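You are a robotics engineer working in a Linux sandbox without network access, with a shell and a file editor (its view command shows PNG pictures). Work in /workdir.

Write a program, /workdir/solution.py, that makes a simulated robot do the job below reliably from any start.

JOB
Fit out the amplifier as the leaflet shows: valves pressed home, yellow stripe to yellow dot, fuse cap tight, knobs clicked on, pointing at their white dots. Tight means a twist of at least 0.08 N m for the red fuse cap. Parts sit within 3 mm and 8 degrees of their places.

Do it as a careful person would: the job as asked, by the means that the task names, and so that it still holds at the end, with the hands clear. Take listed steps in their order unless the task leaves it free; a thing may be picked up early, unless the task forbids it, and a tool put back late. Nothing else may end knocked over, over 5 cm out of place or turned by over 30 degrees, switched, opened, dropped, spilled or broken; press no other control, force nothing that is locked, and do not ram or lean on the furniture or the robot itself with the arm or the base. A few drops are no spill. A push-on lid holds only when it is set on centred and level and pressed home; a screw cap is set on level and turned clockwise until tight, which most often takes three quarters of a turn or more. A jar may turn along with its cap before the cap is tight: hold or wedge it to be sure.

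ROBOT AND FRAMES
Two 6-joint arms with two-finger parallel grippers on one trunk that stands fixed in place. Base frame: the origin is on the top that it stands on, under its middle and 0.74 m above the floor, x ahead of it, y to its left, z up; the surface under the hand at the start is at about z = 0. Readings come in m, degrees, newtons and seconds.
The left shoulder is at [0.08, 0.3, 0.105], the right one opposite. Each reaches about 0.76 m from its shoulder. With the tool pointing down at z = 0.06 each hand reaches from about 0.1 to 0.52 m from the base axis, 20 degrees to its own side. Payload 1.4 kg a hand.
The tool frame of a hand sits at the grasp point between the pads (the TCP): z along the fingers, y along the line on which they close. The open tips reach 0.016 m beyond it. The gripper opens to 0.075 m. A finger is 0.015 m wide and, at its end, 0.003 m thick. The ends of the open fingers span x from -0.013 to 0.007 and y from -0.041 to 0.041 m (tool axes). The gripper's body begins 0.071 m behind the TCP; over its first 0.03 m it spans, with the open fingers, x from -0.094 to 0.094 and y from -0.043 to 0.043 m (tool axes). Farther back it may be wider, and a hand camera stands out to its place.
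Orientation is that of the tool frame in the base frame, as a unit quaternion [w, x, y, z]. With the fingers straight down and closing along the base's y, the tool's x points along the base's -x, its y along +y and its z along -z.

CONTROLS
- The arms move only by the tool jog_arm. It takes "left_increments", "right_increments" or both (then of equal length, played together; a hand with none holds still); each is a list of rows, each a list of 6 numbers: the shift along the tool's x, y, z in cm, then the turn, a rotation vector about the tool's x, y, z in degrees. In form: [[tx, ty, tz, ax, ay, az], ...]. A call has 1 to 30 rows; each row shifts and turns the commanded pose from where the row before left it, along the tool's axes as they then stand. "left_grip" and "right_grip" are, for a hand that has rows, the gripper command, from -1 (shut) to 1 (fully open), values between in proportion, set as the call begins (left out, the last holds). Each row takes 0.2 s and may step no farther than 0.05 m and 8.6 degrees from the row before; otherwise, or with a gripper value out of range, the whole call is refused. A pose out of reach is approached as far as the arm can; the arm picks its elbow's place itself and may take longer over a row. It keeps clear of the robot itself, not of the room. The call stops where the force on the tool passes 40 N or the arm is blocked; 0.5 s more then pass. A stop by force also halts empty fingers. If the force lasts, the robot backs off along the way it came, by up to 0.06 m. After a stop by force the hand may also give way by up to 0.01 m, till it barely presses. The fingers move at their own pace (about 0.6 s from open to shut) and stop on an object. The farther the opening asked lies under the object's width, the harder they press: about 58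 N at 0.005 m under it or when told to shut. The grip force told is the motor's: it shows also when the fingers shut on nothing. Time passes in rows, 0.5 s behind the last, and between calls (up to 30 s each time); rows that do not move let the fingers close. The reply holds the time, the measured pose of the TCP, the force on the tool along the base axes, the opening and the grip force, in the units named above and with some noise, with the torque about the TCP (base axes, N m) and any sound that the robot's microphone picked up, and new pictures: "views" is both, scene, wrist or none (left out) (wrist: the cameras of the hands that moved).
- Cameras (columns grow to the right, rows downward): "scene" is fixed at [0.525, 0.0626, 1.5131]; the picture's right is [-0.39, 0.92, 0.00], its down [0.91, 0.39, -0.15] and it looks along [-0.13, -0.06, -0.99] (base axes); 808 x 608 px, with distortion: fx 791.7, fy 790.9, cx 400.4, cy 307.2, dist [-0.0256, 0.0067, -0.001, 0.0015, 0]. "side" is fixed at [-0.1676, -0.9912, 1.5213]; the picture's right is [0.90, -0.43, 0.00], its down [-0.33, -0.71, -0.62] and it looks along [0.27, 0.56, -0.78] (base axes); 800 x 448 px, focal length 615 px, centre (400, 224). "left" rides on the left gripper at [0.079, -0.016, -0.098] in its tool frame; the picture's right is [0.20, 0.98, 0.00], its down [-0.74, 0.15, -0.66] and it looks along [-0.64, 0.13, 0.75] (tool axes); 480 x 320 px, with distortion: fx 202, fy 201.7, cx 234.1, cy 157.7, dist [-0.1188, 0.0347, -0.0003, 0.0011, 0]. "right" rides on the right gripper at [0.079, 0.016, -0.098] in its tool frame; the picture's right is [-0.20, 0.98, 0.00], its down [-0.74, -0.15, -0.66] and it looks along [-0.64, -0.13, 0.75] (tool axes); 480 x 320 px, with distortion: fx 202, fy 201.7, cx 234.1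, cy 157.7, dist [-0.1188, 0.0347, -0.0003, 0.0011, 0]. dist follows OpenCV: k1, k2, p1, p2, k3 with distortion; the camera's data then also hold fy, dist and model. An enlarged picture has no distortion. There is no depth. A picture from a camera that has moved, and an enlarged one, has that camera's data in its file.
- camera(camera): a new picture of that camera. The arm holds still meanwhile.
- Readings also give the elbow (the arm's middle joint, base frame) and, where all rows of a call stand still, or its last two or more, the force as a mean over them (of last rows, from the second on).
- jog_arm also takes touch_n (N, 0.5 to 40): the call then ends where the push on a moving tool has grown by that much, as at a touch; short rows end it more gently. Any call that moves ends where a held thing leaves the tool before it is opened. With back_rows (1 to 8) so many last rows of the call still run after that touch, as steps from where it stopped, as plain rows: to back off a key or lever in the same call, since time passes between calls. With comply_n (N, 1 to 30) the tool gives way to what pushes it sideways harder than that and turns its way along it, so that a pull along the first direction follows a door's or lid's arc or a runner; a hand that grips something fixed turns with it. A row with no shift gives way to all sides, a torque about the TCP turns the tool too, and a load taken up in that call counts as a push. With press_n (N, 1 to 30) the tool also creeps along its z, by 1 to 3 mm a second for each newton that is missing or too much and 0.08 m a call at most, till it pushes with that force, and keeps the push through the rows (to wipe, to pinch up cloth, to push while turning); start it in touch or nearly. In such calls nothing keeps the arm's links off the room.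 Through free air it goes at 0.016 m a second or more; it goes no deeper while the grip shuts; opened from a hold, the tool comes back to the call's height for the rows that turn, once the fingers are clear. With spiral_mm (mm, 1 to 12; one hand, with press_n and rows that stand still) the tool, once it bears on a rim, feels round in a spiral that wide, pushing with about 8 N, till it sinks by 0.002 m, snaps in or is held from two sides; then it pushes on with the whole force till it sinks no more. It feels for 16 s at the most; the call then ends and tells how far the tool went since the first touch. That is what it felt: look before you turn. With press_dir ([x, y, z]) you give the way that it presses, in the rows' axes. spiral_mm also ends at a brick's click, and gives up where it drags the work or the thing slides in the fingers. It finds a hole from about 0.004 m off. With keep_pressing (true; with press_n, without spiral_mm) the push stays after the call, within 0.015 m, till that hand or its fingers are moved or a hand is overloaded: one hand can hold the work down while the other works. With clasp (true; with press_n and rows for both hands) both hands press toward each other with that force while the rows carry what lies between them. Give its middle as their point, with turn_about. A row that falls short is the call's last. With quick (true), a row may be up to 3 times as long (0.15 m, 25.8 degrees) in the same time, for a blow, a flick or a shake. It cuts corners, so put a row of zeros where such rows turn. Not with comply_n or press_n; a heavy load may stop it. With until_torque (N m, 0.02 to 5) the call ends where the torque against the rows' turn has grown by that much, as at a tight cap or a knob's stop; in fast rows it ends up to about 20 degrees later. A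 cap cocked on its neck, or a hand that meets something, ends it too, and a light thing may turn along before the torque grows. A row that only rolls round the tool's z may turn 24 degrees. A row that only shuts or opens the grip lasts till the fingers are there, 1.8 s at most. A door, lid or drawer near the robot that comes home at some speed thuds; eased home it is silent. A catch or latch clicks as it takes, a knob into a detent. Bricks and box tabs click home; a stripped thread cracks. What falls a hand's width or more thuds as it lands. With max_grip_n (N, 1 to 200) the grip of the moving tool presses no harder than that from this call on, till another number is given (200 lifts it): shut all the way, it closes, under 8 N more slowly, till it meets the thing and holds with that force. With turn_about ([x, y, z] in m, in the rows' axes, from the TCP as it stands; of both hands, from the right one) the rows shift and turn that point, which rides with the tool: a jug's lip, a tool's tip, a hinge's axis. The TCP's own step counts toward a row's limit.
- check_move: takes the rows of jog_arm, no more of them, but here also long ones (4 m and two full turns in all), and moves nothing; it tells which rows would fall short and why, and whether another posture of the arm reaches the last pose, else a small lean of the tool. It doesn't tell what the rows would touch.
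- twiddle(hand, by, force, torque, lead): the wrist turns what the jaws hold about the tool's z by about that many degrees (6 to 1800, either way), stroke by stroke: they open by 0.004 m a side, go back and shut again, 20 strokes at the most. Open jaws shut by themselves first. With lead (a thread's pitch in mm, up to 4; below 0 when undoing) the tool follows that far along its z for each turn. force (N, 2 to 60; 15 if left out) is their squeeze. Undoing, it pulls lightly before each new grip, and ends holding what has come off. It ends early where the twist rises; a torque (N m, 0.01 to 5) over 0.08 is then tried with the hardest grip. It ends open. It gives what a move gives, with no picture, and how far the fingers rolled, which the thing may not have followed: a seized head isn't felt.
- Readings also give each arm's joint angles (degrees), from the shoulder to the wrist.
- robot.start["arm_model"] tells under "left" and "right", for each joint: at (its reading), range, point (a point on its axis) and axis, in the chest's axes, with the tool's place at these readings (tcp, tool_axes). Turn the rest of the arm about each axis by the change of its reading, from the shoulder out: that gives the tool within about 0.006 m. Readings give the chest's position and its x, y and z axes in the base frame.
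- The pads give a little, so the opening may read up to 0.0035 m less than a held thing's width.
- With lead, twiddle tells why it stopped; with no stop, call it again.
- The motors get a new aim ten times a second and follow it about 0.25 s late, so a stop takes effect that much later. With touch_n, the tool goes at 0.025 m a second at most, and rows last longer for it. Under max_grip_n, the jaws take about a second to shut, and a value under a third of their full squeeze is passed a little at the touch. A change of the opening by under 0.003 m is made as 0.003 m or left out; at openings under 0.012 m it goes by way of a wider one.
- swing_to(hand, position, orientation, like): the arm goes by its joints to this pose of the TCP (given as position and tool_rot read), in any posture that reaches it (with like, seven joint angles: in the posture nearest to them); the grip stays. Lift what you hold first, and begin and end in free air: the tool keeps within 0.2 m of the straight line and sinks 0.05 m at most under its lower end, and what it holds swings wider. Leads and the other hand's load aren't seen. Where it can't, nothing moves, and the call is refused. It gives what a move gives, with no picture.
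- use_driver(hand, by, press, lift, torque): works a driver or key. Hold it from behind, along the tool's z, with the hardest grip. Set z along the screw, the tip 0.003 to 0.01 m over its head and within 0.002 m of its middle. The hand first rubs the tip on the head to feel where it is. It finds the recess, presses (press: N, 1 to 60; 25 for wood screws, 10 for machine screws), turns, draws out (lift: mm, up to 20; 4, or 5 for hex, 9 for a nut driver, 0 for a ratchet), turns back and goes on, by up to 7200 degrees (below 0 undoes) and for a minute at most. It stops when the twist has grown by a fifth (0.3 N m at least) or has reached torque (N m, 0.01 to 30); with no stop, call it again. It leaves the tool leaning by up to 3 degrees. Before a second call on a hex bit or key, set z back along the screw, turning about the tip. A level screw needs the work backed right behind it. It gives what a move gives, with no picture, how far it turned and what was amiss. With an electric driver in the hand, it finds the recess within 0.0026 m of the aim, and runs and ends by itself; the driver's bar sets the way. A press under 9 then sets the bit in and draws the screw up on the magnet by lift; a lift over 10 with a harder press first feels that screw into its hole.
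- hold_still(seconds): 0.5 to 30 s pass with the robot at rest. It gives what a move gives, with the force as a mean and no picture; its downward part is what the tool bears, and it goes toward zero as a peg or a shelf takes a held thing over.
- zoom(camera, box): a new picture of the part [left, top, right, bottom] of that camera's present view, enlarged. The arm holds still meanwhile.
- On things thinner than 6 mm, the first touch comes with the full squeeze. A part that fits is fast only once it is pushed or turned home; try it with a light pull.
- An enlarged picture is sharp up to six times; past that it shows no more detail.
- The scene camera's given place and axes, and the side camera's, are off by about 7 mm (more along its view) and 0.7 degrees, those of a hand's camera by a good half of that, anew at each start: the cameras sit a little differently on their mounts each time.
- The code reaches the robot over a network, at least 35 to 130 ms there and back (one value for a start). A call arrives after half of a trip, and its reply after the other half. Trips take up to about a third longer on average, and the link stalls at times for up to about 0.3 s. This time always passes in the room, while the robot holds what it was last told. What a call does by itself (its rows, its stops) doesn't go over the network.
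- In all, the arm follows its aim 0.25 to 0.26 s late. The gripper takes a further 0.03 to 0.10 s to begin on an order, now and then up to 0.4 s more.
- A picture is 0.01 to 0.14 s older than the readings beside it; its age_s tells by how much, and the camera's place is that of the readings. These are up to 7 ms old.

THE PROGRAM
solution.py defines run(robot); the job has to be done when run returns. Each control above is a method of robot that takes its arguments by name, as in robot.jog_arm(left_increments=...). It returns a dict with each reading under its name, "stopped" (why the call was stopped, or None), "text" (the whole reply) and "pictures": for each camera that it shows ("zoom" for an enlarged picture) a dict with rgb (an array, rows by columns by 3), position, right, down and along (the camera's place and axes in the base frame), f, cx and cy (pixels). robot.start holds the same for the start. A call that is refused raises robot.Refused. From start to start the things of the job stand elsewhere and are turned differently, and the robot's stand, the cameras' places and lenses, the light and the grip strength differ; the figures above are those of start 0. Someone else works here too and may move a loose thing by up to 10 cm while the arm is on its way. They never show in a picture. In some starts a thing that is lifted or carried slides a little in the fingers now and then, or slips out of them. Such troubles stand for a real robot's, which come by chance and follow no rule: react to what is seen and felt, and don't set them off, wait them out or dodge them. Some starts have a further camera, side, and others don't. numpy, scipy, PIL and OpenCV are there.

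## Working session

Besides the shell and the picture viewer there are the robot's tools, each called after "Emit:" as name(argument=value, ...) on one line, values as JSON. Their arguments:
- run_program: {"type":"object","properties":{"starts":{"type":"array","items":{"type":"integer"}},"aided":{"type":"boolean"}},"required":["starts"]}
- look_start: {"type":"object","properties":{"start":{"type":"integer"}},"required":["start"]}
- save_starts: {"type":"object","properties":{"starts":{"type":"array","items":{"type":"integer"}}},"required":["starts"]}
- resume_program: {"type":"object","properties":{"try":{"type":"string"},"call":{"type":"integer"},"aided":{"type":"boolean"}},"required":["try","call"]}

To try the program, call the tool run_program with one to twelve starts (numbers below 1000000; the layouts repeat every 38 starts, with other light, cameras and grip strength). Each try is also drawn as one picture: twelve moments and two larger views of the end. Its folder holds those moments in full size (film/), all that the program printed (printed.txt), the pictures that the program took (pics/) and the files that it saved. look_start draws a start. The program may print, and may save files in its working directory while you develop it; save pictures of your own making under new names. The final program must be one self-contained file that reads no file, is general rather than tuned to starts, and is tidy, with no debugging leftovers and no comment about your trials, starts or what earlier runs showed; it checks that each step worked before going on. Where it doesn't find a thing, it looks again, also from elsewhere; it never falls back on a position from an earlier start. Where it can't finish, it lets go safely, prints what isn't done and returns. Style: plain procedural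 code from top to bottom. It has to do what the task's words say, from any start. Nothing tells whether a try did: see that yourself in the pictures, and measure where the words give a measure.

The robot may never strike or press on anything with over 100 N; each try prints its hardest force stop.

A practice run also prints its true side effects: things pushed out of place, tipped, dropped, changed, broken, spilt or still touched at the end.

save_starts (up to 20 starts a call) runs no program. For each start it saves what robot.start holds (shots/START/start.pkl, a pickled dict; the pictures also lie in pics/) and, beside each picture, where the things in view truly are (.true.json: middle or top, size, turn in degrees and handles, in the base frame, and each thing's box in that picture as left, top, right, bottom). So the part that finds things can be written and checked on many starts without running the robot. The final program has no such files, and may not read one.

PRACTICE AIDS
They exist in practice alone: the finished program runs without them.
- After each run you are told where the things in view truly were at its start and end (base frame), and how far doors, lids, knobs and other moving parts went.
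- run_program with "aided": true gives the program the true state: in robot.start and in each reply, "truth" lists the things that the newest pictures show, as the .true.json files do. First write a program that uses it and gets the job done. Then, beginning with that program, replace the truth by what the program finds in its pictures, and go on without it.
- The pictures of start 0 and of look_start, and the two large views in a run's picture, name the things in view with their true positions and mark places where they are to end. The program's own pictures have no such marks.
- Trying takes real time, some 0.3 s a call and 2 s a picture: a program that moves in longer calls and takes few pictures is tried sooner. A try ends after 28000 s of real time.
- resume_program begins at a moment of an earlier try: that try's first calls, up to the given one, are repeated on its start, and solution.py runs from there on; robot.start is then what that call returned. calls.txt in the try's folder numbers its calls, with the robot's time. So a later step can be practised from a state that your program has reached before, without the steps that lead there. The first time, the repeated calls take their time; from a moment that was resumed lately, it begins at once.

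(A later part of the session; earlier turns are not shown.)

```bash
cd /workdir; cat src/e_outline.py; sed -n 1,140p src/f_finding.py
```

```text
# ---------------------------------------------------------------- fitting outlines to pictures

# What shows of each round part, in mm.  Sides: height and radius at both ends, and a
# weight; rims: height, radius and a weight.
VALVE_SIDES, VALVE_RIMS = [(1.5, 15.7, 19, 15.75, 2.0), (-10, 4, -2, 4, 0.3)], [(0.3, 15.65, 1.5)]
SIDES = {
    "tall": VALVE_SIDES + [(25, 14.2, 80, 14.3, 0.5)],
    "short": VALVE_SIDES + [(25, 13.4, 48, 13.5, 0.5)],
    "fat": VALVE_SIDES + [(26, 15.4, 53, 21.7, 0.5), (63, 21.6, 80, 15.6, 0.4), (83, 15.5, 92, 15.5, 0.3)],
    "can": [(2, 19.45, 74, 19.45, 0.7)],
    "knob": [(1, 12.1, 16.5, 12.1, 1.0)],
    "cap": [(4, 13, 22, 13, 1.0)],
    "fuse": [(1, 3.05, 6, 3.05, 1.0), (8, 2.9, 24, 2.9, 0.5), (26, 3.05, 31, 3.05, 2.0)],
}
RIMS = {
    "tall": VALVE_RIMS + [(20.1, 15.8, 0.4), (32.3, 12.3, 0.5), (75, 12.3, 0.4)],
    "short": VALVE_RIMS + [(19.4, 15.9, 0.5), (26.3, 11.8, 0.4), (45.1, 11.5, 0.4)],
    "fat": VALVE_RIMS + [(20.3, 15.7, 0.6), (35.3, 13.4, 0.4), (84, 13, 0.4)],
    "can": [(0, 19.4, 0.7), (79, 17.3, 1.0), (79, 6.7, 3.0)],
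    "knob": [(0.3, 12.1, 1.0), (17.4, 11.9, 1.0)],
    "cap": [(0, 12.4, 1.0), (25.6, 12.1, 1.0)],
    "fuse": [(0.4, 2.95, 1.0), (25.5, 3.0, 1.0), (31.6, 2.95, 1.0)],
}
DOMES = {"tall": (82.5, 13.7, 6.3, 0.8), "short": (50, 13.1, 7, 0.8), "fat": (93, 14, 8, 0.8)}
HEIGHT = {"tall": 91 * MM, "short": 58 * MM, "fat": 102 * MM, "can": 79 * MM, "knob": 18 * MM, "cap": 26 * MM,
          "fuse": 32 * MM, "large block": BLOCK_TOP, "small block": BLOCK_TOP}
VALVES = ("tall", "short", "fat")
OPAQUE = {kind: [rod(15.3, 0.6, 19.5), rod(13.8, 1, 21.5), rod(6, 26, z), rod(radius - 1.5, z, z + 4)]
          for kind, (z, radius, _, _) in DOMES.items()}
OPAQUE.update(can=[rod(18.5, 0.5, 75), rod(16.5, 70, 78.5)], knob=[rod(11.4, 0.5, 17.3)], cap=[rod(11.9, 0.5, 25.3)],
              fuse=[rod(2.6, 0.5, 31.4)])
OPAQUE.update({kind: [(centre, half - 0.5 * MM, 0) for centre, half, _ in SOLIDS[kind]] for kind in HOLES})


def middle(item):
    return carry(item.pose, HEIGHT[item.kind] / 2 * UP)


def circle(z, radius, weight, x=0.0, y=0.0):
    angle = np.linspace(0, 2 * np.pi, int(2.5 * radius) + 6, endpoint=False)
    cos, sin, one = np.cos(angle), np.sin(angle), np.ones(len(angle))
    return np.c_[x + radius * cos, y + radius * sin, z * one, -sin, cos, 0 * one, weight * one]


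def block_edges(kind):
    x, y, _ = SOLIDS[kind][0][1] / MM
    rows = [lattice(np.arange(4 - x, x, 5), (-y, y), (0, 18), [1], [0], [0], [0.5]),
            lattice((-x, x), np.arange(4 - y, y, 5), (0, 18), [0], [1], [0], [0.5])]
    rows += [circle(18, 10.25, 1.0, *hole[:2] / MM) for hole in HOLES[kind]]
    return rows + [circle(18, 4, 0.5, *FUSE_HOLE[:2] / MM)] * (kind == "small block")


def dome_edge(eye, z, radius, rise, weight):
    stretch = np.array([radius, radius, rise])
    toward = unit((eye - z * UP) / stretch)
    level = unit(np.cross(toward, [1e-6, 0, 1]))
    axes = np.array([level, np.cross(toward, level), toward])
    rows = circle(0, radius, weight)
    points, tangents = rows[:, :3] / radius @ axes * stretch, unit(rows[:, 3:6] @ axes * stretch)
    return np.c_[points + z * UP, tangents, rows[:, 6]][points[:, 2] > -1]


def round_edges(kind, eye):
    away, bearing = np.hypot(*eye[:2]), np.arctan2(eye[1], eye[0])
    rows = [circle(*rim) for rim in RIMS[kind]] + ([dome_edge(eye, *DOMES[kind])] if kind in DOMES else [])
    for z0, r0, z1, r1, weight in SIDES[kind]:
        slope = (r1 - r0) / (z1 - z0)
        grazing = (r0 - slope * (z0 - eye[2])) / max(away, 1e-6)
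        if abs(grazing) < 0.9:
            z = np.linspace(z0, z1, int((z1 - z0) / 2.5) + 2)
            for angle in bearing + np.array([-1, 1]) * np.arccos(grazing):
                out = np.array([np.cos(angle), np.sin(angle), 0])
                points = np.outer(r0 + slope * (z - z0), out) + np.outer(z, UP)
                rows.append(np.c_[points, np.tile(unit(slope * out + UP), (len(z), 1)), np.full(len(z), weight)])
        elif abs(slope) > 0.1:
            rows.append(circle(*((z0, r0) if r0 > r1 else (z1, r1)), weight))
    return rows


def outline(kind, eye):
    """Points on the edges that an eye (in the thing's frame) sees, their tangents and weights."""
    rows = np.vstack(block_edges(kind) if kind in HOLES else round_edges(kind, eye / MM))
    return rows[:, :3] * MM, rows[:, 3:6], rows[:, 6]


def robot_balls(view):
    """Balls in the world that cover the robot as it stands when a picture is taken."""
    found = []
    for hand, arm in S.arm.items():
        frames = true_frames(hand, view.joints if hand == view.camera else arm.joints)
        groups = [(6, finger_balls(arm.opening)), (6, body_balls(hand)[:-1 if hand == view.camera else None])]
        groups += [(k, np.array(balls) * MM) for k, balls in ARM_BALLS.items() if hand != view.camera]
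        groups += [(k, lattice([0], [0], heights, [radius]) * MM)
                   for k, heights, radius in ((0, (-75, -45), 36), (1, (0, 45, 95), 44))]
        found += [np.c_[carry(frames[k], balls[:, :3]), balls[:, 3] * 1.15 + MM] for k, balls in groups]
    return np.vstack(found)


def toward_eye(view, points):
    """Steps from each point toward a view's camera."""
    return points[:, None] + unit(view.pose[:3, 3] - points)[:, None] * np.geomspace(1.5 * MM, 0.12, 20)[:, None]


def facing(view, points, item):
    """Which points an item's own body leaves in sight."""
    return solid_distance(OPAQUE[item.kind], carry(inverse(item.pose), toward_eye(view, points))).min(1) > 0


def in_sight(view, points, others=()):
    """Which points lie in a picture, hidden neither by the robot nor by these things."""
    eye = view.pose[:3, 3]
    centres = view.robot[:, :3] - eye
    along = unit(points - eye) @ centres.T
    seen = ~((along > 0) & (along < length(points - eye)[:, None])
             & ((centres ** 2).sum(1) - along ** 2 < view.robot[:, 3] ** 2)).any(1)
    seen &= (np.abs(project(view, points) + 0.5 - view.size / 2) < view.size / 2 - 3).all(1)
    if others and seen.any():
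        seen[seen] = gap(toward_eye(view, points[seen]), np.zeros(1), others, -1.0, 0.0) > -MM
    return seen


def edge_profiles(view, item, reach, others):
    """How strong an edge the picture has across each visible point of an item's outline.

    Returns the points, the directions across, weights, strengths from 0 to 1 at 49
    offsets within the reach, and the weights of the points that other things hide.
    """
    eye = view.pose[:3, 3]
    points, tangents, weights = outline(item.kind, carry(inverse(item.pose), eye))
    points, tangents = carry(item.pose, points), tangents @ item.pose[:3, :3].T
    across = np.cross(tangents, unit(points - eye))
    weights, across = weights * length(across), unit(across)
    front, seen = facing(view, points, item), in_sight(view, points, others)
    covered = weights[front & ~seen]
    points, tangents, across, weights = (column[front & seen] for column in (points, tangents, across, weights))
    if not len(points):
        return points, across, weights, np.zeros((0, 49)), covered
    step, pixel = reach / 24, length(points - eye).mean() / view.f
    fine = int(np.ceil(step / pixel))
    blur = max(1.0 * pixel, 0.7 * step, 0.2 * MM)
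    offsets = np.arange(-28 * fine, 28 * fine + 1) * step / fine
    grid = (points[:, None, None] + tangents[:, None, None] * np.linspace(-0.9, 0.9, 5)[:, None, None] * MM
            + across[:, None, None] * offsets[:, None])
    colours = np.log(sample(view, grid).mean(1) + 25)
    slope = length(ndimage.gaussian_filter1d(colours, blur * fine / step, axis=1, order=1)) * blur * fine / step
    strength = np.nan_to_num(slope[:, 4 * fine:-4 * fine:fine])
    return points, across, weights, strength / (strength + 0.06), covered


def fit_outline(item, views, frame, doubt, others=()):
    """Move an item till its outline lies on the pictures' edges.

    `doubt` tells how far it may shift along and turn about the axes of `frame`.
    Returns the new pose and how well edges back the outline there, from 0 to 1.
    """
    doubt, state = np.array(doubt, float), np.zeros(6)
    trial = thing(item.kind, item.pose)
    spread = max(doubt[:3].max(), doubt[3:].max() * HEIGHT[item.kind] / 2)
    for reach, stepper in ((max(3 * spread, 4 * MM), best_step), (3.5 * MM, best_step), (2 * MM, fine_step),
                           (2 * MM, fine_step), (2 * MM, None)):
        points, across, weights, strength, covered = map(
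            np.concatenate, zip(*(edge_profiles(view, trial, reach, others) for view in views)))
        if weights.sum() < 6:
            return item.pose, 0.0
        if stepper:
            centre = carry(frame, doubt[:3] * state[:3])
            effect = np.c_[across @ frame[:3, :3], np.cross(points - centre, across) @ frame[:3, :3]] * doubt
            state = state + stepper(effect / (reach / 24), weights, strength, state)
            trial.pose = frame @ from_vector(doubt * state) @ inverse(frame) @ item.pose
    crests = (strength[:, 1:-1] > strength[:, :-2]) & (strength[:, 1:-1] >= strength[:, 2:])
    hits = (strength[:, 1:-1] * crests * np.exp(-0.5 * (np.arange(-23, 24) / 7) ** 2)).max(1)
    return trial.pose, hits @ weights / max(weights.sum(), 0.7 * (weights.sum() + covered.sum()))


def best_step(effect, weights, strength, state):
    """Random search, ever narrower, for the change of state that gathers most edge strength."""
    best = np.zeros(6)
    rows = np.arange(len(effect))
    shape = np.linalg.cholesky(np.linalg.inv(np.eye(6) + (effect.T * weights) @ effect / weights.sum() / 14 ** 2))
    for width in (1.0, 0.6, 0.35, 0.2, 0.1):
        smooth = ndimage.gaussian_filter1d(strength, 2.5 * width, axis=1)
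        smooth[:, [0, -1]] = strength.mean(1, keepdims=True)
        steps = best + np.vstack([np.zeros(6), S.random.normal(0, width, (800, 6)) @ shape.T])
        gathered = smooth[rows, np.clip(np.rint(steps @ effect.T).astype(int) + 24, 0, 48)] @ weights
        best = steps[(gathered - 0.25 * ((state + steps) ** 2).sum(1)).argmax()]
    return best


def fine_step(effect, weights, strength, state):
    """Robust least-squares change of state toward the nearest strong edges."""
    rows = np.arange(len(effect))
    place = np.clip((strength * np.exp(-0.5 * ((np.arange(49) - 24) / 16) ** 2)).argmax(1), 1, 47)
    for _ in range(3):
        a, b, c = (strength[rows, place + k] for k in (-1, 0, 1))
        place = np.clip(place + (c > b) * 1 - (a > b), 1, 47)
    offsets = place - 24 + np.clip((a - c) / np.minimum(2 * (a - 2 * b + c), -1e-6), -1, 1)
    change = np.zeros(6)
    for scale in (10, 6, 3.6, 3.6):
        trust = weights * (b / 6) ** 2 / (1 + ((offsets - effect @ change) / scale) ** 2)
        change = np.linalg.solve((effect.T * trust) @ effect + np.eye(6), (effect.T * trust) @ offsets - state)
    return change


# ---------------------------------------------------------------- finding things

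# Ranges of log brightness, log red over green and log green over blue, against the table's grey.
COLOURS = {
    "dull": ((-9, 0.1), (-0.25, 0.42), (-0.25, 0.42)),
    "red": ((-9, 9), (0.75, 9), (-0.3, 0.5)),
    "brown": ((-1.8, -0.2), (0.37, 0.85), (0.2, 0.85)),
    "wood": ((-1.3, 0.4), (0.12, 0.5), (0.2, 0.7)),
    "cream": ((-0.2, 9), (0.0, 0.2), (0.05, 0.24)),
    "plain": ((-9, 9), (-0.2, 0.16), (-0.2, 0.14)),
}
# Coloured stretches of each part in mm: from and to which height, radius, and by which radius the colour has ended.
PATCHES = {
    "tall": [("black", 2, 19.5, 15.7, 21), ("glassy", 26, 86, 14, 23)],
    "short": [("red", 2, 19.5, 15.7, 21), ("glassy", 26, 54, 13, 22)],
    "fat": [("brown", 2, 19.5, 15.7, 21), ("glassy", 26, 96, 15, 30)],
    "can": [("spot", 79, 79, 4.5, 12)],
    "knob": [("cream", 3, 16, 12, 18)],
    "cap": [("red", 3, 23, 12.5, 19)],
}
STOCK = {"large block": 1, "small block": 1, "tall": 4, "fat": 1, "short": 2, "can": 2, "fuse": 1, "cap": 1, "knob": 3}
WORK_AREA = lattice(np.arange(0, 0.72, 0.003), np.arange(-0.78, 0.78, 0.003), [0])
LEANS = {"tall": (92, 25), "short": (97, 30), "fat": (98, 83, 25)}


def table_grey(view, logs):
    """The table's colour in a picture of log colours: the commonest among the near greys."""
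    table = sample(view, WORK_AREA[::23], logs)
    table = table[np.isfinite(table[:, 0])]
    table = table if len(table) > 30 else logs[::6, ::6].reshape(-1, 3)
    table = table[np.ptp(table, axis=1) <= max(0.4, np.percentile(np.ptp(table, axis=1), 10))]
    grey = np.median(table[table.mean(1) >= np.percentile(table.mean(1), 30)], 0)
    for width in (0.1, 0.06, 0.04):
        off = table - grey
        grey += np.average(off, 0, np.exp(-(np.ptp(off, axis=1) / width) ** 2 - (off.mean(1) / 0.3) ** 2) + 1e-12)
    return grey


def colour_maps(view):
    """How much each pixel of a view has each colour, from 0 to 255."""
    logs = np.log(cv2.GaussianBlur(np.float32(view.rgb), (0, 0), 0.6) + 12)
    red, green, blue = cv2.split(logs - table_grey(view, logs))
    light = (red + green + blue) / 3
    maps = dict.fromkeys(COLOURS, 1.0)
    for colour, ranges in COLOURS.items():
        for tint, (low, high), soft in zip((light, red - green, green - blue), ranges, (0.3, 0.06, 0.05)):
            maps[colour] *= np.clip(np.minimum(tint - low, high - tint) / soft + 0.5, 0, 1)
    width = max(3 * MM * view.f / view.pose[2, 3] * -view.pose[2, 2], 1.2)
    grain = cv2.GaussianBlur(np.abs(light - cv2.GaussianBlur(light, (0, 0), width)), (0, 0), width)
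    raised = cv2.morphologyEx(light, cv2.MORPH_TOPHAT, np.ones((int(6 * width) * 2 + 1,) * 2))
    dull, plain = maps.pop("dull"), maps.pop("plain")
    maps.update(glassy=np.clip(grain / 0.1 - 0.2, 0, 1) * dull, black=np.clip(-light / 0.9 - 0.25, 0, 1) * dull,
                spot=np.clip((cv2.GaussianBlur(light, (0, 0), 3 * width) - light) / 0.15 - 0.3, 0, 1),
                table=plain * ((raised < 0.2) | (light < 0.1)))
    maps = {colour: np.uint8(255 * image) for colour, image in maps.items()}
    for base in ("black", "brown", "red"):  # closed over the stripe and over highlights
        maps[base] = cv2.morphologyEx(maps[base], cv2.MORPH_CLOSE, np.ones((int(width) * 2 + 3,) * 2))
    return maps


def coloured(view, colour, points):
    """How much a view has a colour at these points, from 0 to 1; NaN outside the picture."""
    view.colours = view.colours or colour_maps(view)
    return sample(view, points, view.colours[colour]) / 255


def share(view, colour, points):
    """The share of each set of points (..., m, 3) that falls on a colour."""
    return np.nan_to_num(coloured(view, colour, points)).mean(-1)


def rings(radius, heights, count=12):
    angles, z = lattice(np.arange(count) * 2 * np.pi / count, heights).T
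    return np.c_[radius * np.cos(angles), radius * np.sin(angles), z] * MM


def probes(kind, pose):
    """For each colour of a thing, points in its frame that show it and points round about that do not."""
    if kind in HOLES:
        half, along = SOLIDS[kind][0][1], (-0.8, -0.4, 0, 0.4, 0.8)
        edge = np.vstack([lattice(along, (-1, 1), [0]), lattice((-1, 1), along, [0])])
        return [("wood", edge * (half - 5 * MM) + BLOCK_TOP * UP, edge * (half + 8 * MM) + BLOCK_TOP * UP)]
    found = []
    for colour, bottom, top, radius, beyond in PATCHES[kind]:
        level = rings(1, [0]) / MM @ pose[:3, :3]
        outside = (level * beyond + np.outer((top + bottom) / 2 + (top - bottom) * 0.3 * level[:, 2], UP)) * MM
        inside = rings(0.7 * radius, np.linspace(bottom + 1, top - 1, 3 + int((top - bottom) / 20)), 6)
        found.append((colour, inside, outside[np.abs(level[:, 2]) < 0.8]))
    return found


def contrast(view, kind, poses):
    """How well the colours of a thing stand out at each of some poses that lean alike, up to 1."""
    scores = [share(view, colour, carry(poses, inside)) * (1 - 0.8 * share(view, colour, carry(poses, outside)))
              for colour, inside, outside in probes(kind, poses[0])]
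    return np.prod(scores, 0) ** (1 / len(scores))


def resting(kind, tilt):
    """The pose of a thing that rests at a tilt on the plane z = 0, its middle over the origin."""
    if not tilt:
        return np.eye(4)
    pose = turn(1, tilt) @ shift(-HEIGHT[kind] / 2 * UP)
    profile = np.array([(radius, 0, z) for z0, r0, z1, r1, _ in SIDES[kind] for z, radius in ((z0, r0), (z1, r1))]
                       + [(radius, 0, z) for z, radius, _ in RIMS[kind]]) * MM
    return lifted(pose, -carry(pose, profile)[:, 2].min())


def ground(points):
    """Height of the table, a block or the chassis under each point."""
    heights = np.zeros(len(points))
    for item in S.things:
        if item.kind == "chassis" or item.kind in HOLES:
            over = (np.abs(carry(inverse(item.pose), points)[:, :2]) < SOLIDS[item.kind][0][1][:2]).all(1)
            heights[over] = PLATE if item is S.chassis else BLOCK_TOP
    return heights


def guesses(view, kind, tilt, places):
    """Poses at a tilt at which a picture's colours suggest a thing, the best first."""
    rest, block, things = resting(kind, tilt), kind in HOLES, solid_things() + fixed_things()
    colour, inside, _ = probes(kind, rest)[0]
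    key = carry(rest, inside.mean(0))
    steep = 0 < tilt < 60 * DEG
    spots = places + np.outer(0 if block or steep else ground(places), UP)
    probe = key[2] * UP + rings(22 if block else 3, [0], 5)
    spots = spots[in_batches(lambda some: share(view, colour, some[:, None] + probe), spots, 10000) > 0.4]
    spots = spots[in_batches(lambda some: in_sight(view, some, things), spots + key[2] * UP)]
    inner, outer = (spots[:, None] + key[2] * UP + rings(radius, [0]) for radius in ((22, 110) if block else (3, 30)))
    merit = share(view, colour, inner) * (1 - share(view, colour, outer)) ** 0.5
    spots = spots[np.argsort(-merit)[:min((merit > 0.3).sum(), 3000)]]
    angles = np.arange(0, 180, 4) if block else np.arange(0, 360, 9) if tilt else np.zeros(1)
    turned = turn(2, angles * DEG) @ shift(-key * [1, 1, 0]) @ rest
    poses = (np.float32(shift(spots)) @ np.float32(turned[:, None])).reshape(-1, 4, 4)
    scores = in_batches(lambda some: contrast(view, kind, some), poses) if len(poses) else np.zeros(0)
    poses, kept = poses[np.argsort(-scores)[:min((scores > 0.25).sum(), 20000)]], []
    depth = overlap(kind, poses, things)
    poses = poses[(depth < 8 * MM) & ((depth > -9 * MM) | (not steep))]  # a steep valve leans on something
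```

```bash
cd /workdir; sed -n 141,330p src/f_finding.py; cat src/g_planning.py
```

```text
    while len(poses) and len(kept) < (4 if block else 4 + STOCK[kind] * (10 if tilt > 1 else 3)):
        kept.append(from_vector(to_vector(poses[0])))
        ends = carry(inverse(poses[0]) @ poses, np.outer([0, HEIGHT[kind]], UP))
        poses = poses[length((ends - ends[0]) * [1, 1, 0.7]).max(1) > (0.02 if block else 0.014)]
    return kept


def solid_things(*spared):
    spared = [getattr(item, "stands_for", item) for item in spared]
    return [item for item in S.things if item.kind != "clutter" and not any(item is other for other in spared)]


def refit(item, views, spread, height=0.0):
    """Fit a resting thing to pictures; returns how well its edges and its colour agree with them.

    It keeps its height and lean unless a doubt of the `height` is given.
    """
    axis, tipped = item.pose[:3, 2], lean(item.pose) > 10 * DEG
    frame = shift(middle(item)) @ turn(2, np.arctan2(axis[1], axis[0]))
    swivel = spread / 0.1 if item.kind in HOLES else 2 * spread / HEIGHT[item.kind] * tipped
    tipping = 0.75 * swivel * tipped * (height > 0)
    doubt = np.maximum([spread * (1 + tipped), spread, height, tipping * (lean(item.pose) < 1), tipping, swivel], 1e-6)
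    item.pose, edges = fit_outline(item, views, frame, doubt, solid_things(item))
    return edges * np.clip(0.6 + 0.7 * colour_match(item, views), 0, 1)


def settle(item, views, spread, height=0.0):
    """Refit a thing from several starts round about and keep the best."""
    offsets = np.vstack([np.zeros(3), rings(3 * spread / MM, [0], 6)])
    trials = [thing(item.kind, shift(offset) @ item.pose, stands_for=item) for offset in offsets]
    scores = [refit(trial, views, spread, height) for trial in trials]
    item.pose = trials[np.argmax(scores)].pose
    return refit(item, views, 1.5 * MM, height)


def slack(item):
    """The doubt of a loose thing's height: none if it stands, some if it lies and may lean on something."""
    return 1.2 * MM * (lean(item.pose) > 10 * DEG)


def colour_match(item, views):
    """The share of a thing's visible face that has its main colour."""
    if item.kind == "fuse":
        return 1.0
    colour, points, _ = probes(item.kind, item.pose)[0]
    inward = points
    if item.kind not in HOLES:
        _, bottom, top, radius, _ = PATCHES[item.kind][0]
        points, inward = (rings(radius + extra, np.linspace(bottom, top, 5), 24) for extra in (0.5, -0.8))
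    points, inward = carry(item.pose, points), carry(item.pose, inward)
    values = np.concatenate([coloured(view, colour, inward)
                             [facing(view, points, item) & in_sight(view, points, solid_things(item))] for view in views])
    return np.nansum(values) / (np.isfinite(values).sum() + 2)


def overlap(kind, poses, things):
    """How deep a thing at one or more poses reaches into any of these things."""
    heights = np.linspace(0.2, 0.8, 5) * HEIGHT[kind]
    radii = np.minimum(0.8 * SOLIDS[kind][0][2], 0.8 * np.minimum(heights, heights[::-1]))
    return -gap(carry(poses, np.outer(heights, UP)), radii, things, -1.0, 0.01)


def closer(views, item):
    """A view that shows a thing well: one of these, or a new enlarged one, which is added."""
    points = around(corners(item), 8 * MM)
    for view in views[1:]:
        if (np.abs(project(view, points) / view.size - 0.5) < 0.5).all():
            return view
    if in_sight(views[0], points).any():
        views.append(look(views[0].camera, around(np.round(middle(item), 1), 0.17 if views[0].camera == "scene" else 0.12)))
    return views[-1]


def candidates(view, kind, tilts):
    """Things of a kind that may be in a view."""
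    blocks = [item for item in S.things if item.kind in HOLES]
    if kind == "fuse":
        return [thing(kind, item.pose @ shift(FUSE_HOLE - 14 * MM * UP)) for item in blocks if item.kind == "small block"]
    places = WORK_AREA[::2 if kind in HOLES else 1]
    poses = [pose for tilt in tilts for pose in guesses(view, kind, tilt * DEG, places)]
    if kind == "small block":
        hole = HOLES[kind] + rings(9, [0])
        poses = [min(pose, pose @ turn(2, np.pi), key=lambda p: share(view, "wood", carry(p, hole))) for pose in poses]
    if kind == "tall":  # dark all over, so that its ends are easily mistaken
        poses += [pose @ shift(0.078 * UP) @ turn(0, np.pi) for pose in poses if lean(pose) > 60 * DEG]
    return [thing(kind, pose) for pose in poses]


def holes():
    return [item.pose @ shift(hole) for item in S.things if item.kind in HOLES for hole in HOLES[item.kind]]


def best_valve(pose, views, spread):
    """The kind of valve that best explains the pictures at a pose, and its score."""
    trials = [thing(kind, pose) for kind in VALVES]
    scores = [refit(trial, views, spread) + 0.08 * (missing(trial.kind) > 0) for trial in trials]
    return trials[np.argmax(scores)], max(scores)


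def find_in_holes(views):
    """Add the valves that cover holes of the blocks."""
    found = []
    for hole in holes():
        rim, view = carry(hole, rings(13, [0.5], 24)), closer(views, thing("short", hole))
        if share(view, "wood", rim) < 0.6:
            found.append(best_valve(hole, [view], 1.5 * MM))
    for item, score in sorted(found, key=lambda entry: -entry[1]):
        rim = carry(item.pose, rings(13, [0.5], 24))
        if score > 0.25 and overlap(item.kind, item.pose, solid_things()) < 3 * MM and in_sight(views[0], rim, solid_things()).mean() > 0.3:
            item.score = score  # dev
            S.things.append(item)


def missing(kind):
    return max(STOCK[kind] - sum(item.kind == kind for item in S.things), 0)


def find(views, kinds, needed, steep=False):
    """Add what these views show of the things that are missing, if asked also valves that lean steeply."""
    found = []
    for kind in filter(missing, kinds):
        for item in candidates(views[0], kind, [tilt for tilt in LEANS.get(kind, [0]) if steep or not 0 < tilt < 60]):
            view = closer(views, item)
            score = refit(item, [view], 3 * MM, slack(item))
            known = any(other.kind == kind and length(middle(other) - middle(item)) < 4 * MM and best > score
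                        for best, other in found)
            known |= any(other.kind == kind and length(middle(other) - middle(item)) < 0.015 for other in S.ghosts)
            if score > 0.4 and not known:
                found.append((settle(item, [view], 3 * MM, slack(item)), item))
    for score, item in sorted(found, key=lambda entry: -entry[0]):
        score -= 0.15 * (item.kind == "can")  # any dark spot looks a little like one
        if score > needed and missing(item.kind) and (item.kind == "fuse" or overlap(item.kind, item.pose, solid_things()) < 3 * MM):
            item.score = score  # dev
            S.things.append(item)


def map_clutter(view):
    """Map what stands on the table besides the job's own things."""
    origin = shift([0, -0.8, 0])
    shape = np.rint(2 * SOLIDS["clutter"][0][1][:2] / CELL).astype(int)
    cells = carry(origin, lattice(np.arange(shape[0]), np.arange(shape[1]), [0]) * CELL)
    taken = np.all([coloured(view, "table", cells + z * UP) < 0.5 for z in (0.006, 0.018)], 0)
    known = solid_things() + fixed_things()
    for z in (0.002, 0.018):
        taken[taken] = in_batches(lambda some: (gap(toward_eye(view, some), 0.0, known, -1.0, 0.01) > 4 * MM)
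                                  & in_sight(view, some), cells[taken] + z * UP)
    taken = ndimage.binary_closing(ndimage.binary_opening(taken.reshape(shape), np.ones((3, 3))), np.ones((19, 19)))
    distance = (ndimage.distance_transform_edt(~taken) - ndimage.distance_transform_edt(taken)) * CELL
    S.things = solid_things() + [thing("clutter", origin, map=distance)]


def stripe_profile(item, view, spins):
    """How yellow a valve's base is at each spin, and how squarely that side faces the camera."""
    points = carry(item.pose @ turn(2, spins), lattice([16.6], [0], np.linspace(2, 19, 8)) * MM)
    square = ((item.pose @ turn(2, spins))[:, :3, 0] * unit(view.pose[:3, 3] - points.mean(1))).sum(1)
    seen = in_sight(view, points.reshape(-1, 3), solid_things(item)).reshape(len(spins), -1) & (square > -0.05)[:, None]
    red, green, blue = np.moveaxis(np.nan_to_num(sample(view, points)) + 10, -1, 0)
    beside = np.percentile(green[seen] if seen.any() else green, 25)
    signs = np.log(green / beside) / 0.5, (red / blue - 1.1) / 0.2, ((green - blue) / np.maximum(red - blue, 1) - 0.55) / 0.15
    return (np.clip(signs, 0, 1).prod(0) * seen).sum(1) / np.maximum(seen.sum(1), 4), square


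def pointer_profile(item, view, spins):
    """How plainly a dark line runs over a knob's top at each spin, and how squarely the top faces the camera."""
    line = lattice(np.arange(-3, 3.1, 0.25), np.linspace(2.5, 10, 8), [18.2])[:, [1, 0, 2]] * MM
    points = carry(item.pose @ turn(2, spins), line)
    seen = in_sight(view, points.reshape(-1, 3), solid_things(item)).reshape(len(spins), -1, 8)[:, 8:-8]
    light = np.log(np.nan_to_num(sample(view, points)).mean(-1) + 15).reshape(len(spins), -1, 8)
    ridge = np.minimum(light[:, :-16], light[:, 16:]) - ndimage.uniform_filter1d(light, 7, axis=1)[:, 8:-8]
    square = item.pose[:3, 2] @ unit(view.pose[:3, 3] - middle(item)) - 0.25
    return (ridge * seen).mean(2).max(1), np.full(len(spins), square)


def measure_spin(item, view):
    """Turn a valve or knob about its axis so that its mark lies toward +x; False if the mark does not show."""
    spins = np.arange(0, 360, 1.5) * DEG
    profile, square = (pointer_profile if item.kind == "knob" else stripe_profile)(item, view, spins)
    profile = ndimage.gaussian_filter1d(profile, 1.5, mode="wrap")
    offsets = wrap(spins - spins[profile.argmax()])
    crest = np.maximum(profile - 0.5 * profile.max(), 1e-9) * (np.abs(offsets) < 25 * DEG)
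    plain = np.average(square, weights=crest) > 0.28
    item.profile = round(profile.max(), 2), round(np.average(square, weights=crest), 2), round(wrap(spins[profile.argmax()] + np.average(offsets, weights=crest)) / DEG)  # dev
    if profile.max() > 0.5 and (plain or item.mark == "unseen"):
        item.pose = item.pose @ turn(2, spins[profile.argmax()] + np.average(offsets, weights=crest))
        item.mark = "exact" if plain else "rough"
    return profile.max() > 0.5


# ---------------------------------------------------------------- choosing grips and places

# Ways to grip each part: at which height, how far toward the fingertips, how wide it is there (mm), and a cost.
GRIPS = {"tall": [(38, 7, 29, 0), (52, 7, 29, 0), (66, 7, 29, 0), (52, 11.5, 29, 1), (11, 11.5, 32, 1)],
         "short": [(38, 7, 28, 0), (38, 11.5, 28, 1), (11, 11.5, 32, 1)],
         "fat": [(58, 5, 44, 0), (58, 11, 44, 1), (11, 11.5, 32, 1.5)],
         "can": [(52, 7, 39, 0), (67, 7, 39, 0)],
         "fuse": [(28, 11, 6, 0)], "cap": [(19, 9, 26, 0)], "knob": [(12, 9, 24, 0)]}
SQUEEZE = {"tall": 50, "short": 50, "fat": 50, "can": 11, "fuse": 18, "cap": 28, "knob": 50}  # N
STEPS = 36
SPINS = np.arange(STEPS) * 2 * np.pi / STEPS
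TILTS = np.array([0, 10, 20, 32, 45, 56, 67, 78, 90, 105, 120, 135, 148]) * DEG
MARKED = VALVES + ("knob",)  # parts whose spin matters
# How far above its seat a part first touches the chassis, and where else it may catch on the way down (mm).
LEDGES = {"tall": (13,), "short": (13,), "fat": (13,), "can": (72, 35, 14), "fuse": (18,), "cap": (17, 7), "knob": (12,)}


def grip_families(kind):
    """For each way to grip a part: tool poses in its frame by azimuth and tilt, the width, and the cost."""
    families = []
    for height, depth, width, cost in GRIPS[kind]:
        grips = shift(height * MM * UP) @ turn(1, np.pi + np.r_[TILTS, -TILTS[1:]]) @ shift(-depth * MM * UP)
        balls = np.vstack([finger_balls((width + 1) * MM), body_balls("left")])
        grips = grips[(solid_distance(SOLIDS[kind], carry(grips, balls[:, :3])) > balls[:, 3]).all(1)]
        families.append((turn(2, SPINS)[:, None] @ grips, width * MM, cost))
    return families


def backed_off(hand, kind, poses, grips):
    """Tool poses from which open fingers slide straight onto a part; pitched outward where the wrist needs it."""
    down, across = np.maximum(-grips[..., 2, 2], 1e-3), np.maximum(length(grips[..., :2, 2]), 1e-3)
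    over_top = (HEIGHT[kind] + 10 * MM + 6 * MM * across - carry(grips, FINGERTIP)[..., 2]) / down
    distance = np.minimum(over_top, (GRIPS[kind][0][2] / 2 + 12) * MM / across + 10 * MM)
    plain = poses @ grips @ shift(np.multiply.outer(-distance, UP))
    tip = carry(plain, FINGERTIP)
    pivot = shift(tip) @ turn(2, np.arctan2(*(tip - shoulder(hand)).T[1::-1]).T)
    pitched = pivot @ turn(1, -12 * DEG) @ inverse(pivot) @ plain
    return np.where((joints_for(hand, plain)[1] > 5 * DEG)[..., None, None], plain, pitched)


def grip_costs(hand, item, poses, grips, rise, opening):
    """How awkward it is to take or leave a part at poses with grips; infinite where it cannot be done.

    The part has to `rise` straight up, and the fingers need room to stand at an `opening`.
    """
    poses, grips = np.broadcast_arrays(poses, grips)
    tools = poses @ grips
    costs, able = np.full(tools.shape[:-2], np.inf), nominal_joints(hand, tools)[1] & (tools[..., 2, 2] < 0.3)
    able &= (carry(tools, body_balls(hand)[:, :3])[..., 2] > 0.01).all(-1)
    tools, backed = tools[able], backed_off(hand, item.kind, poses[able], grips[able])
    joints, room = joints_for(hand, np.stack([tools, backed, lifted(tools, rise)]))
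    room = np.minimum(room, 82 * DEG - np.abs(joints[..., 4])).min(0)
    free = np.where((room > 2.5 * DEG) & (np.ptp(joints, axis=0).max(-1) < 50 * DEG), np.inf, 0.0)
    things = [other for other in S.things if other is not item] + arm_things(OTHER[hand], parked(OTHER[hand]))
    for along in (0.0, 1.0, 0.5):
        left = free > MM
        rows = joints[0][left] + along * (joints[1][left] - joints[0][left])
        free[left] = np.minimum(free[left], clearance(hand, rows, finger_balls(opening), things, 0.012) - 3 * MM * along)
    found = np.maximum(1.5 - room / (7 * DEG), 0) ** 2 + np.maximum(1.6 - free / (5 * MM), 0) ** 2
    for rows in joints[:2, free > MM]:
        found[free > MM] += 3 * np.clip((0.05 - own_gap(*arm_balls(hand, rows, finger_balls(opening)))) / 0.03, 0, 1)
    for failed in S.shunned:
        apart = length((tools - failed)[..., :3, 3]) / 0.02 + length((tools - failed)[..., :3, 2]) / 0.4
        found += 4 * np.exp(-apart ** 2)
    costs[able] = np.where(free > MM, found, np.inf)
    return costs


def leaving_costs(hand, item, sites, grips, width):
    """Costs, by site, spin and grip, of setting a part down; the first site is its seat in the amplifier."""
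    tilt = np.arccos(np.clip(-grips[..., 2, 2], -1, 1))
    costs = []
    for number, site in enumerate(sites):
        poses = site @ turn(2, SPINS) if grips.ndim == 2 else site
        rise = (7 + LEDGES[item.kind][0]) * MM if number == 0 else 0.02
        slant = tilt / (30 * DEG) if number == 0 else tilt / (90 * DEG) * (lean(site) < 1)
        costs.append(grip_costs(hand, item, poses, grips, rise, width + 8 * MM) + slant ** 2)
    return np.array(costs)


def table_spots(item, count):
    """Free places on the table, spread out, the nearest to the amplifier first."""
    spots = lattice(np.arange(0.16, 0.5, 0.02), np.arange(-0.5, 0.5, 0.02), [0])
    room = gap(spots[:, None] + 0.02 * UP, 0.0, [other for other in S.things if other is not item] + fixed_things(), -1.0, 0.1)
    spots = spots[room > 0.035 + HEIGHT[item.kind] / 2]
    merit, chosen = -length(spots - S.chassis.pose[:3, 3]) - np.abs(spots[:, 1]), []
    while len(chosen) < count and np.isfinite(merit).any():
        chosen.append(spots[merit.argmax()])
        merit[length(spots - chosen[-1]) < 0.07] = -np.inf
    return chosen


def resting_sites(item, choice):
    """Poses in which a part may be set down on its way: none, upright ones, or also lying ones."""
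    sites = []
    if choice > 0 and item.kind in VALVES:
        others = [other for other in solid_things(item) if other.kind not in HOLES]
        sites += [hole for hole in holes() if overlap("can", hole, others) < 0]
    elif choice > 0 and item.kind == "fuse":
        sites += [block.pose @ shift(FUSE_HOLE - 14 * MM * UP) for block in S.things if block.kind == "small block"]
    elif choice > 0:
        sites += [shift(spot) for spot in table_spots(item, 6)]
    if choice > 1:
        lying = resting(item.kind, LEANS[item.kind][0] * DEG if item.kind in VALVES else np.pi / 2)
        sites += [shift(spot) @ turn(2, angle) @ lying for spot in table_spots(item, 5) for angle in SPINS[::6]]
    return sites


def prospects(item, seat, choice):
    """Sites for a part, and the costs of the rest of its way: from each site and spin, and from each grip.

    A valve is seated only once its stripe has shown plainly, in the hand or standing in a block.  So the
    costs by hand and grip come twice: with the stripe's place exactly known, and without.
    """
    sites, families = [seat] + resting_sites(item, choice), grip_families(item.kind)
    costs = np.concatenate([np.stack([leaving_costs(hand, item, sites, grips, width) + cost / 2 for hand in SIDE], 1)
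                            for grips, width, cost in families], -1).astype(np.float32)
    doubled = np.concatenate([costs, costs], 2)
    spun = [doubled[:, :, k:k + STEPS] for k in range(STEPS)]  # spin, site, hand, azimuth, tilt
    remaining = np.full((len(sites), STEPS), np.inf, np.float32)
    remaining[0, :1 if item.kind in MARKED else STEPS] = 0
    seating = np.min([some[0] + rest for some, rest in zip(spun, remaining[0])], 0)
    cameras = carry(np.concatenate([grips for grips, _, _ in families], 1), S.arm["left"].mount[:3, 3] * [1, 0, 1])
    in_hand = unit(cameras - np.array([16, 0, 11]) * MM)[..., 0] > 0.33
    toward = [unit(shoulder(nearer_first(site[:3, 3])[0]) - site[:3, 3]) for site in sites]
    on_site = np.array([((site @ turn(2, SPINS))[:, :3, 0] @ way > 0.1) & (lean(site) < 1) for site, way in zip(sites, toward)])
    for _ in range(5):
        detour = np.min([(some[1:] + rest[1:, None, None, None]).min(0, initial=np.inf) for some, rest in zip(spun, remaining.T)], 0)
        sure = np.minimum(detour, seating)
        unsure = np.where(in_hand | (item.kind not in VALVES), sure, detour)
        for spin, some in enumerate(spun):
            remaining[1:, spin] = 3 + (some[1:] + np.where(on_site[1:, spin, None, None, None], sure, unsure)).min((1, 2, 3))
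    return sites, remaining, sure, unsure


def nearer_first(point):
    return sorted(SIDE, key=lambda hand: length(point - shoulder(hand)))


def plan(item, seat):
    """The first grip on the cheapest way to a part's seat, with set-downs and new grips where needed."""
    families, plays = grip_families(item.kind), (7 * MM, 3.5 * MM)
    taking = np.array([[np.hstack([grip_costs(hand, item, item.pose, grips, 0.022, width + 2 * play) + cost / 2
                                   for grips, width, cost in families]) + (play < 5 * MM) for hand in SIDE]
                       for play in plays])
    if not np.isfinite(taking).any():
        return None
    for choice in range(3):
        _, _, sure, unsure = prospects(item, seat, choice)
        total = taking + (sure if item.mark == "exact" and lean(item.pose) < 1 else unsure)
        if total.min() < taking.min() + 4 + 7 * choice:
            break
    play, hand, azimuth, tilt = np.unravel_index(total.argmin(), total.shape)
    grip, width = [(grip, width) for grips, width, _ in families for grip in grips[azimuth]][tilt]
    route = SimpleNamespace(cost=total.min(), item=item, hand=list(SIDE)[hand], grip=grip, width=width,
                            opening=width + 2 * plays[play], seat=seat, tries=0)
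    return route if np.isfinite(route.cost) else None


def choose_place(route):
    """The best pose in which to leave the part as it is now held, and whether that is its seat.

    After two failures the seat is left for another grip, after three only the table will do.
    """
    item, grip = route.item, inverse(S.arm[route.hand].hold)
    for choice in range(3):
        sites, remaining, _, _ = prospects(item, route.seat, choice)
        remaining[1:] = np.minimum(remaining[1:], 99)
        remaining[0] += np.inf if route.tries > 2 or (item.kind in MARKED and item.mark != "exact") else 0
        remaining[[route.tries > 3 and in_block(item.kind, site) is not None for site in sites]] = np.inf
        total = leaving_costs(route.hand, item, sites, grip, route.width) + remaining
        site, spin = np.unravel_index(total.argmin(), total.shape)
        if total.min() < (4 + 7 * choice if choice < 2 else np.inf):
            return sites[site] @ turn(2, SPINS[spin]), site == 0
    raise Setback(f"there is no place for the {NAMES[item.kind]}")


def in_block(kind, pose):
    """The block in which a part at this pose stands, if any."""
    return next((item for item in S.things if item.kind in HOLES and overlap(kind, lifted(pose, -0.02), [item]) > 0), None)


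NAMES = {"tall": "tall valve", "short": "short valve", "fat": "fat valve", "can": "screening can", "fuse": "fuse",
         "cap": "fuse cap", "knob": "knob"}


def seats():
    """The parts' kinds and seats, in the chassis frame, in the order of the leaflet's steps."""
    valves = zip(["tall"] * 4 + ["fat"] + ["short"] * 2, shift(SOCKETS) @ turn(2, -np.pi / 2))
    cans = [("can", shift([x, y, PLATE])) for x, y, _ in SOCKETS[5:]]
    fuse = [("fuse", shift(HOLDER - 18 * MM * UP)), ("cap", shift(HOLDER - 7 * MM * UP))]
    knobs = [("knob", shift(shaft - 12 * MM * UP) @ turn(2, np.pi / 2)) for shaft in SHAFTS]
    return list(valves) + cans + fuse + knobs
```

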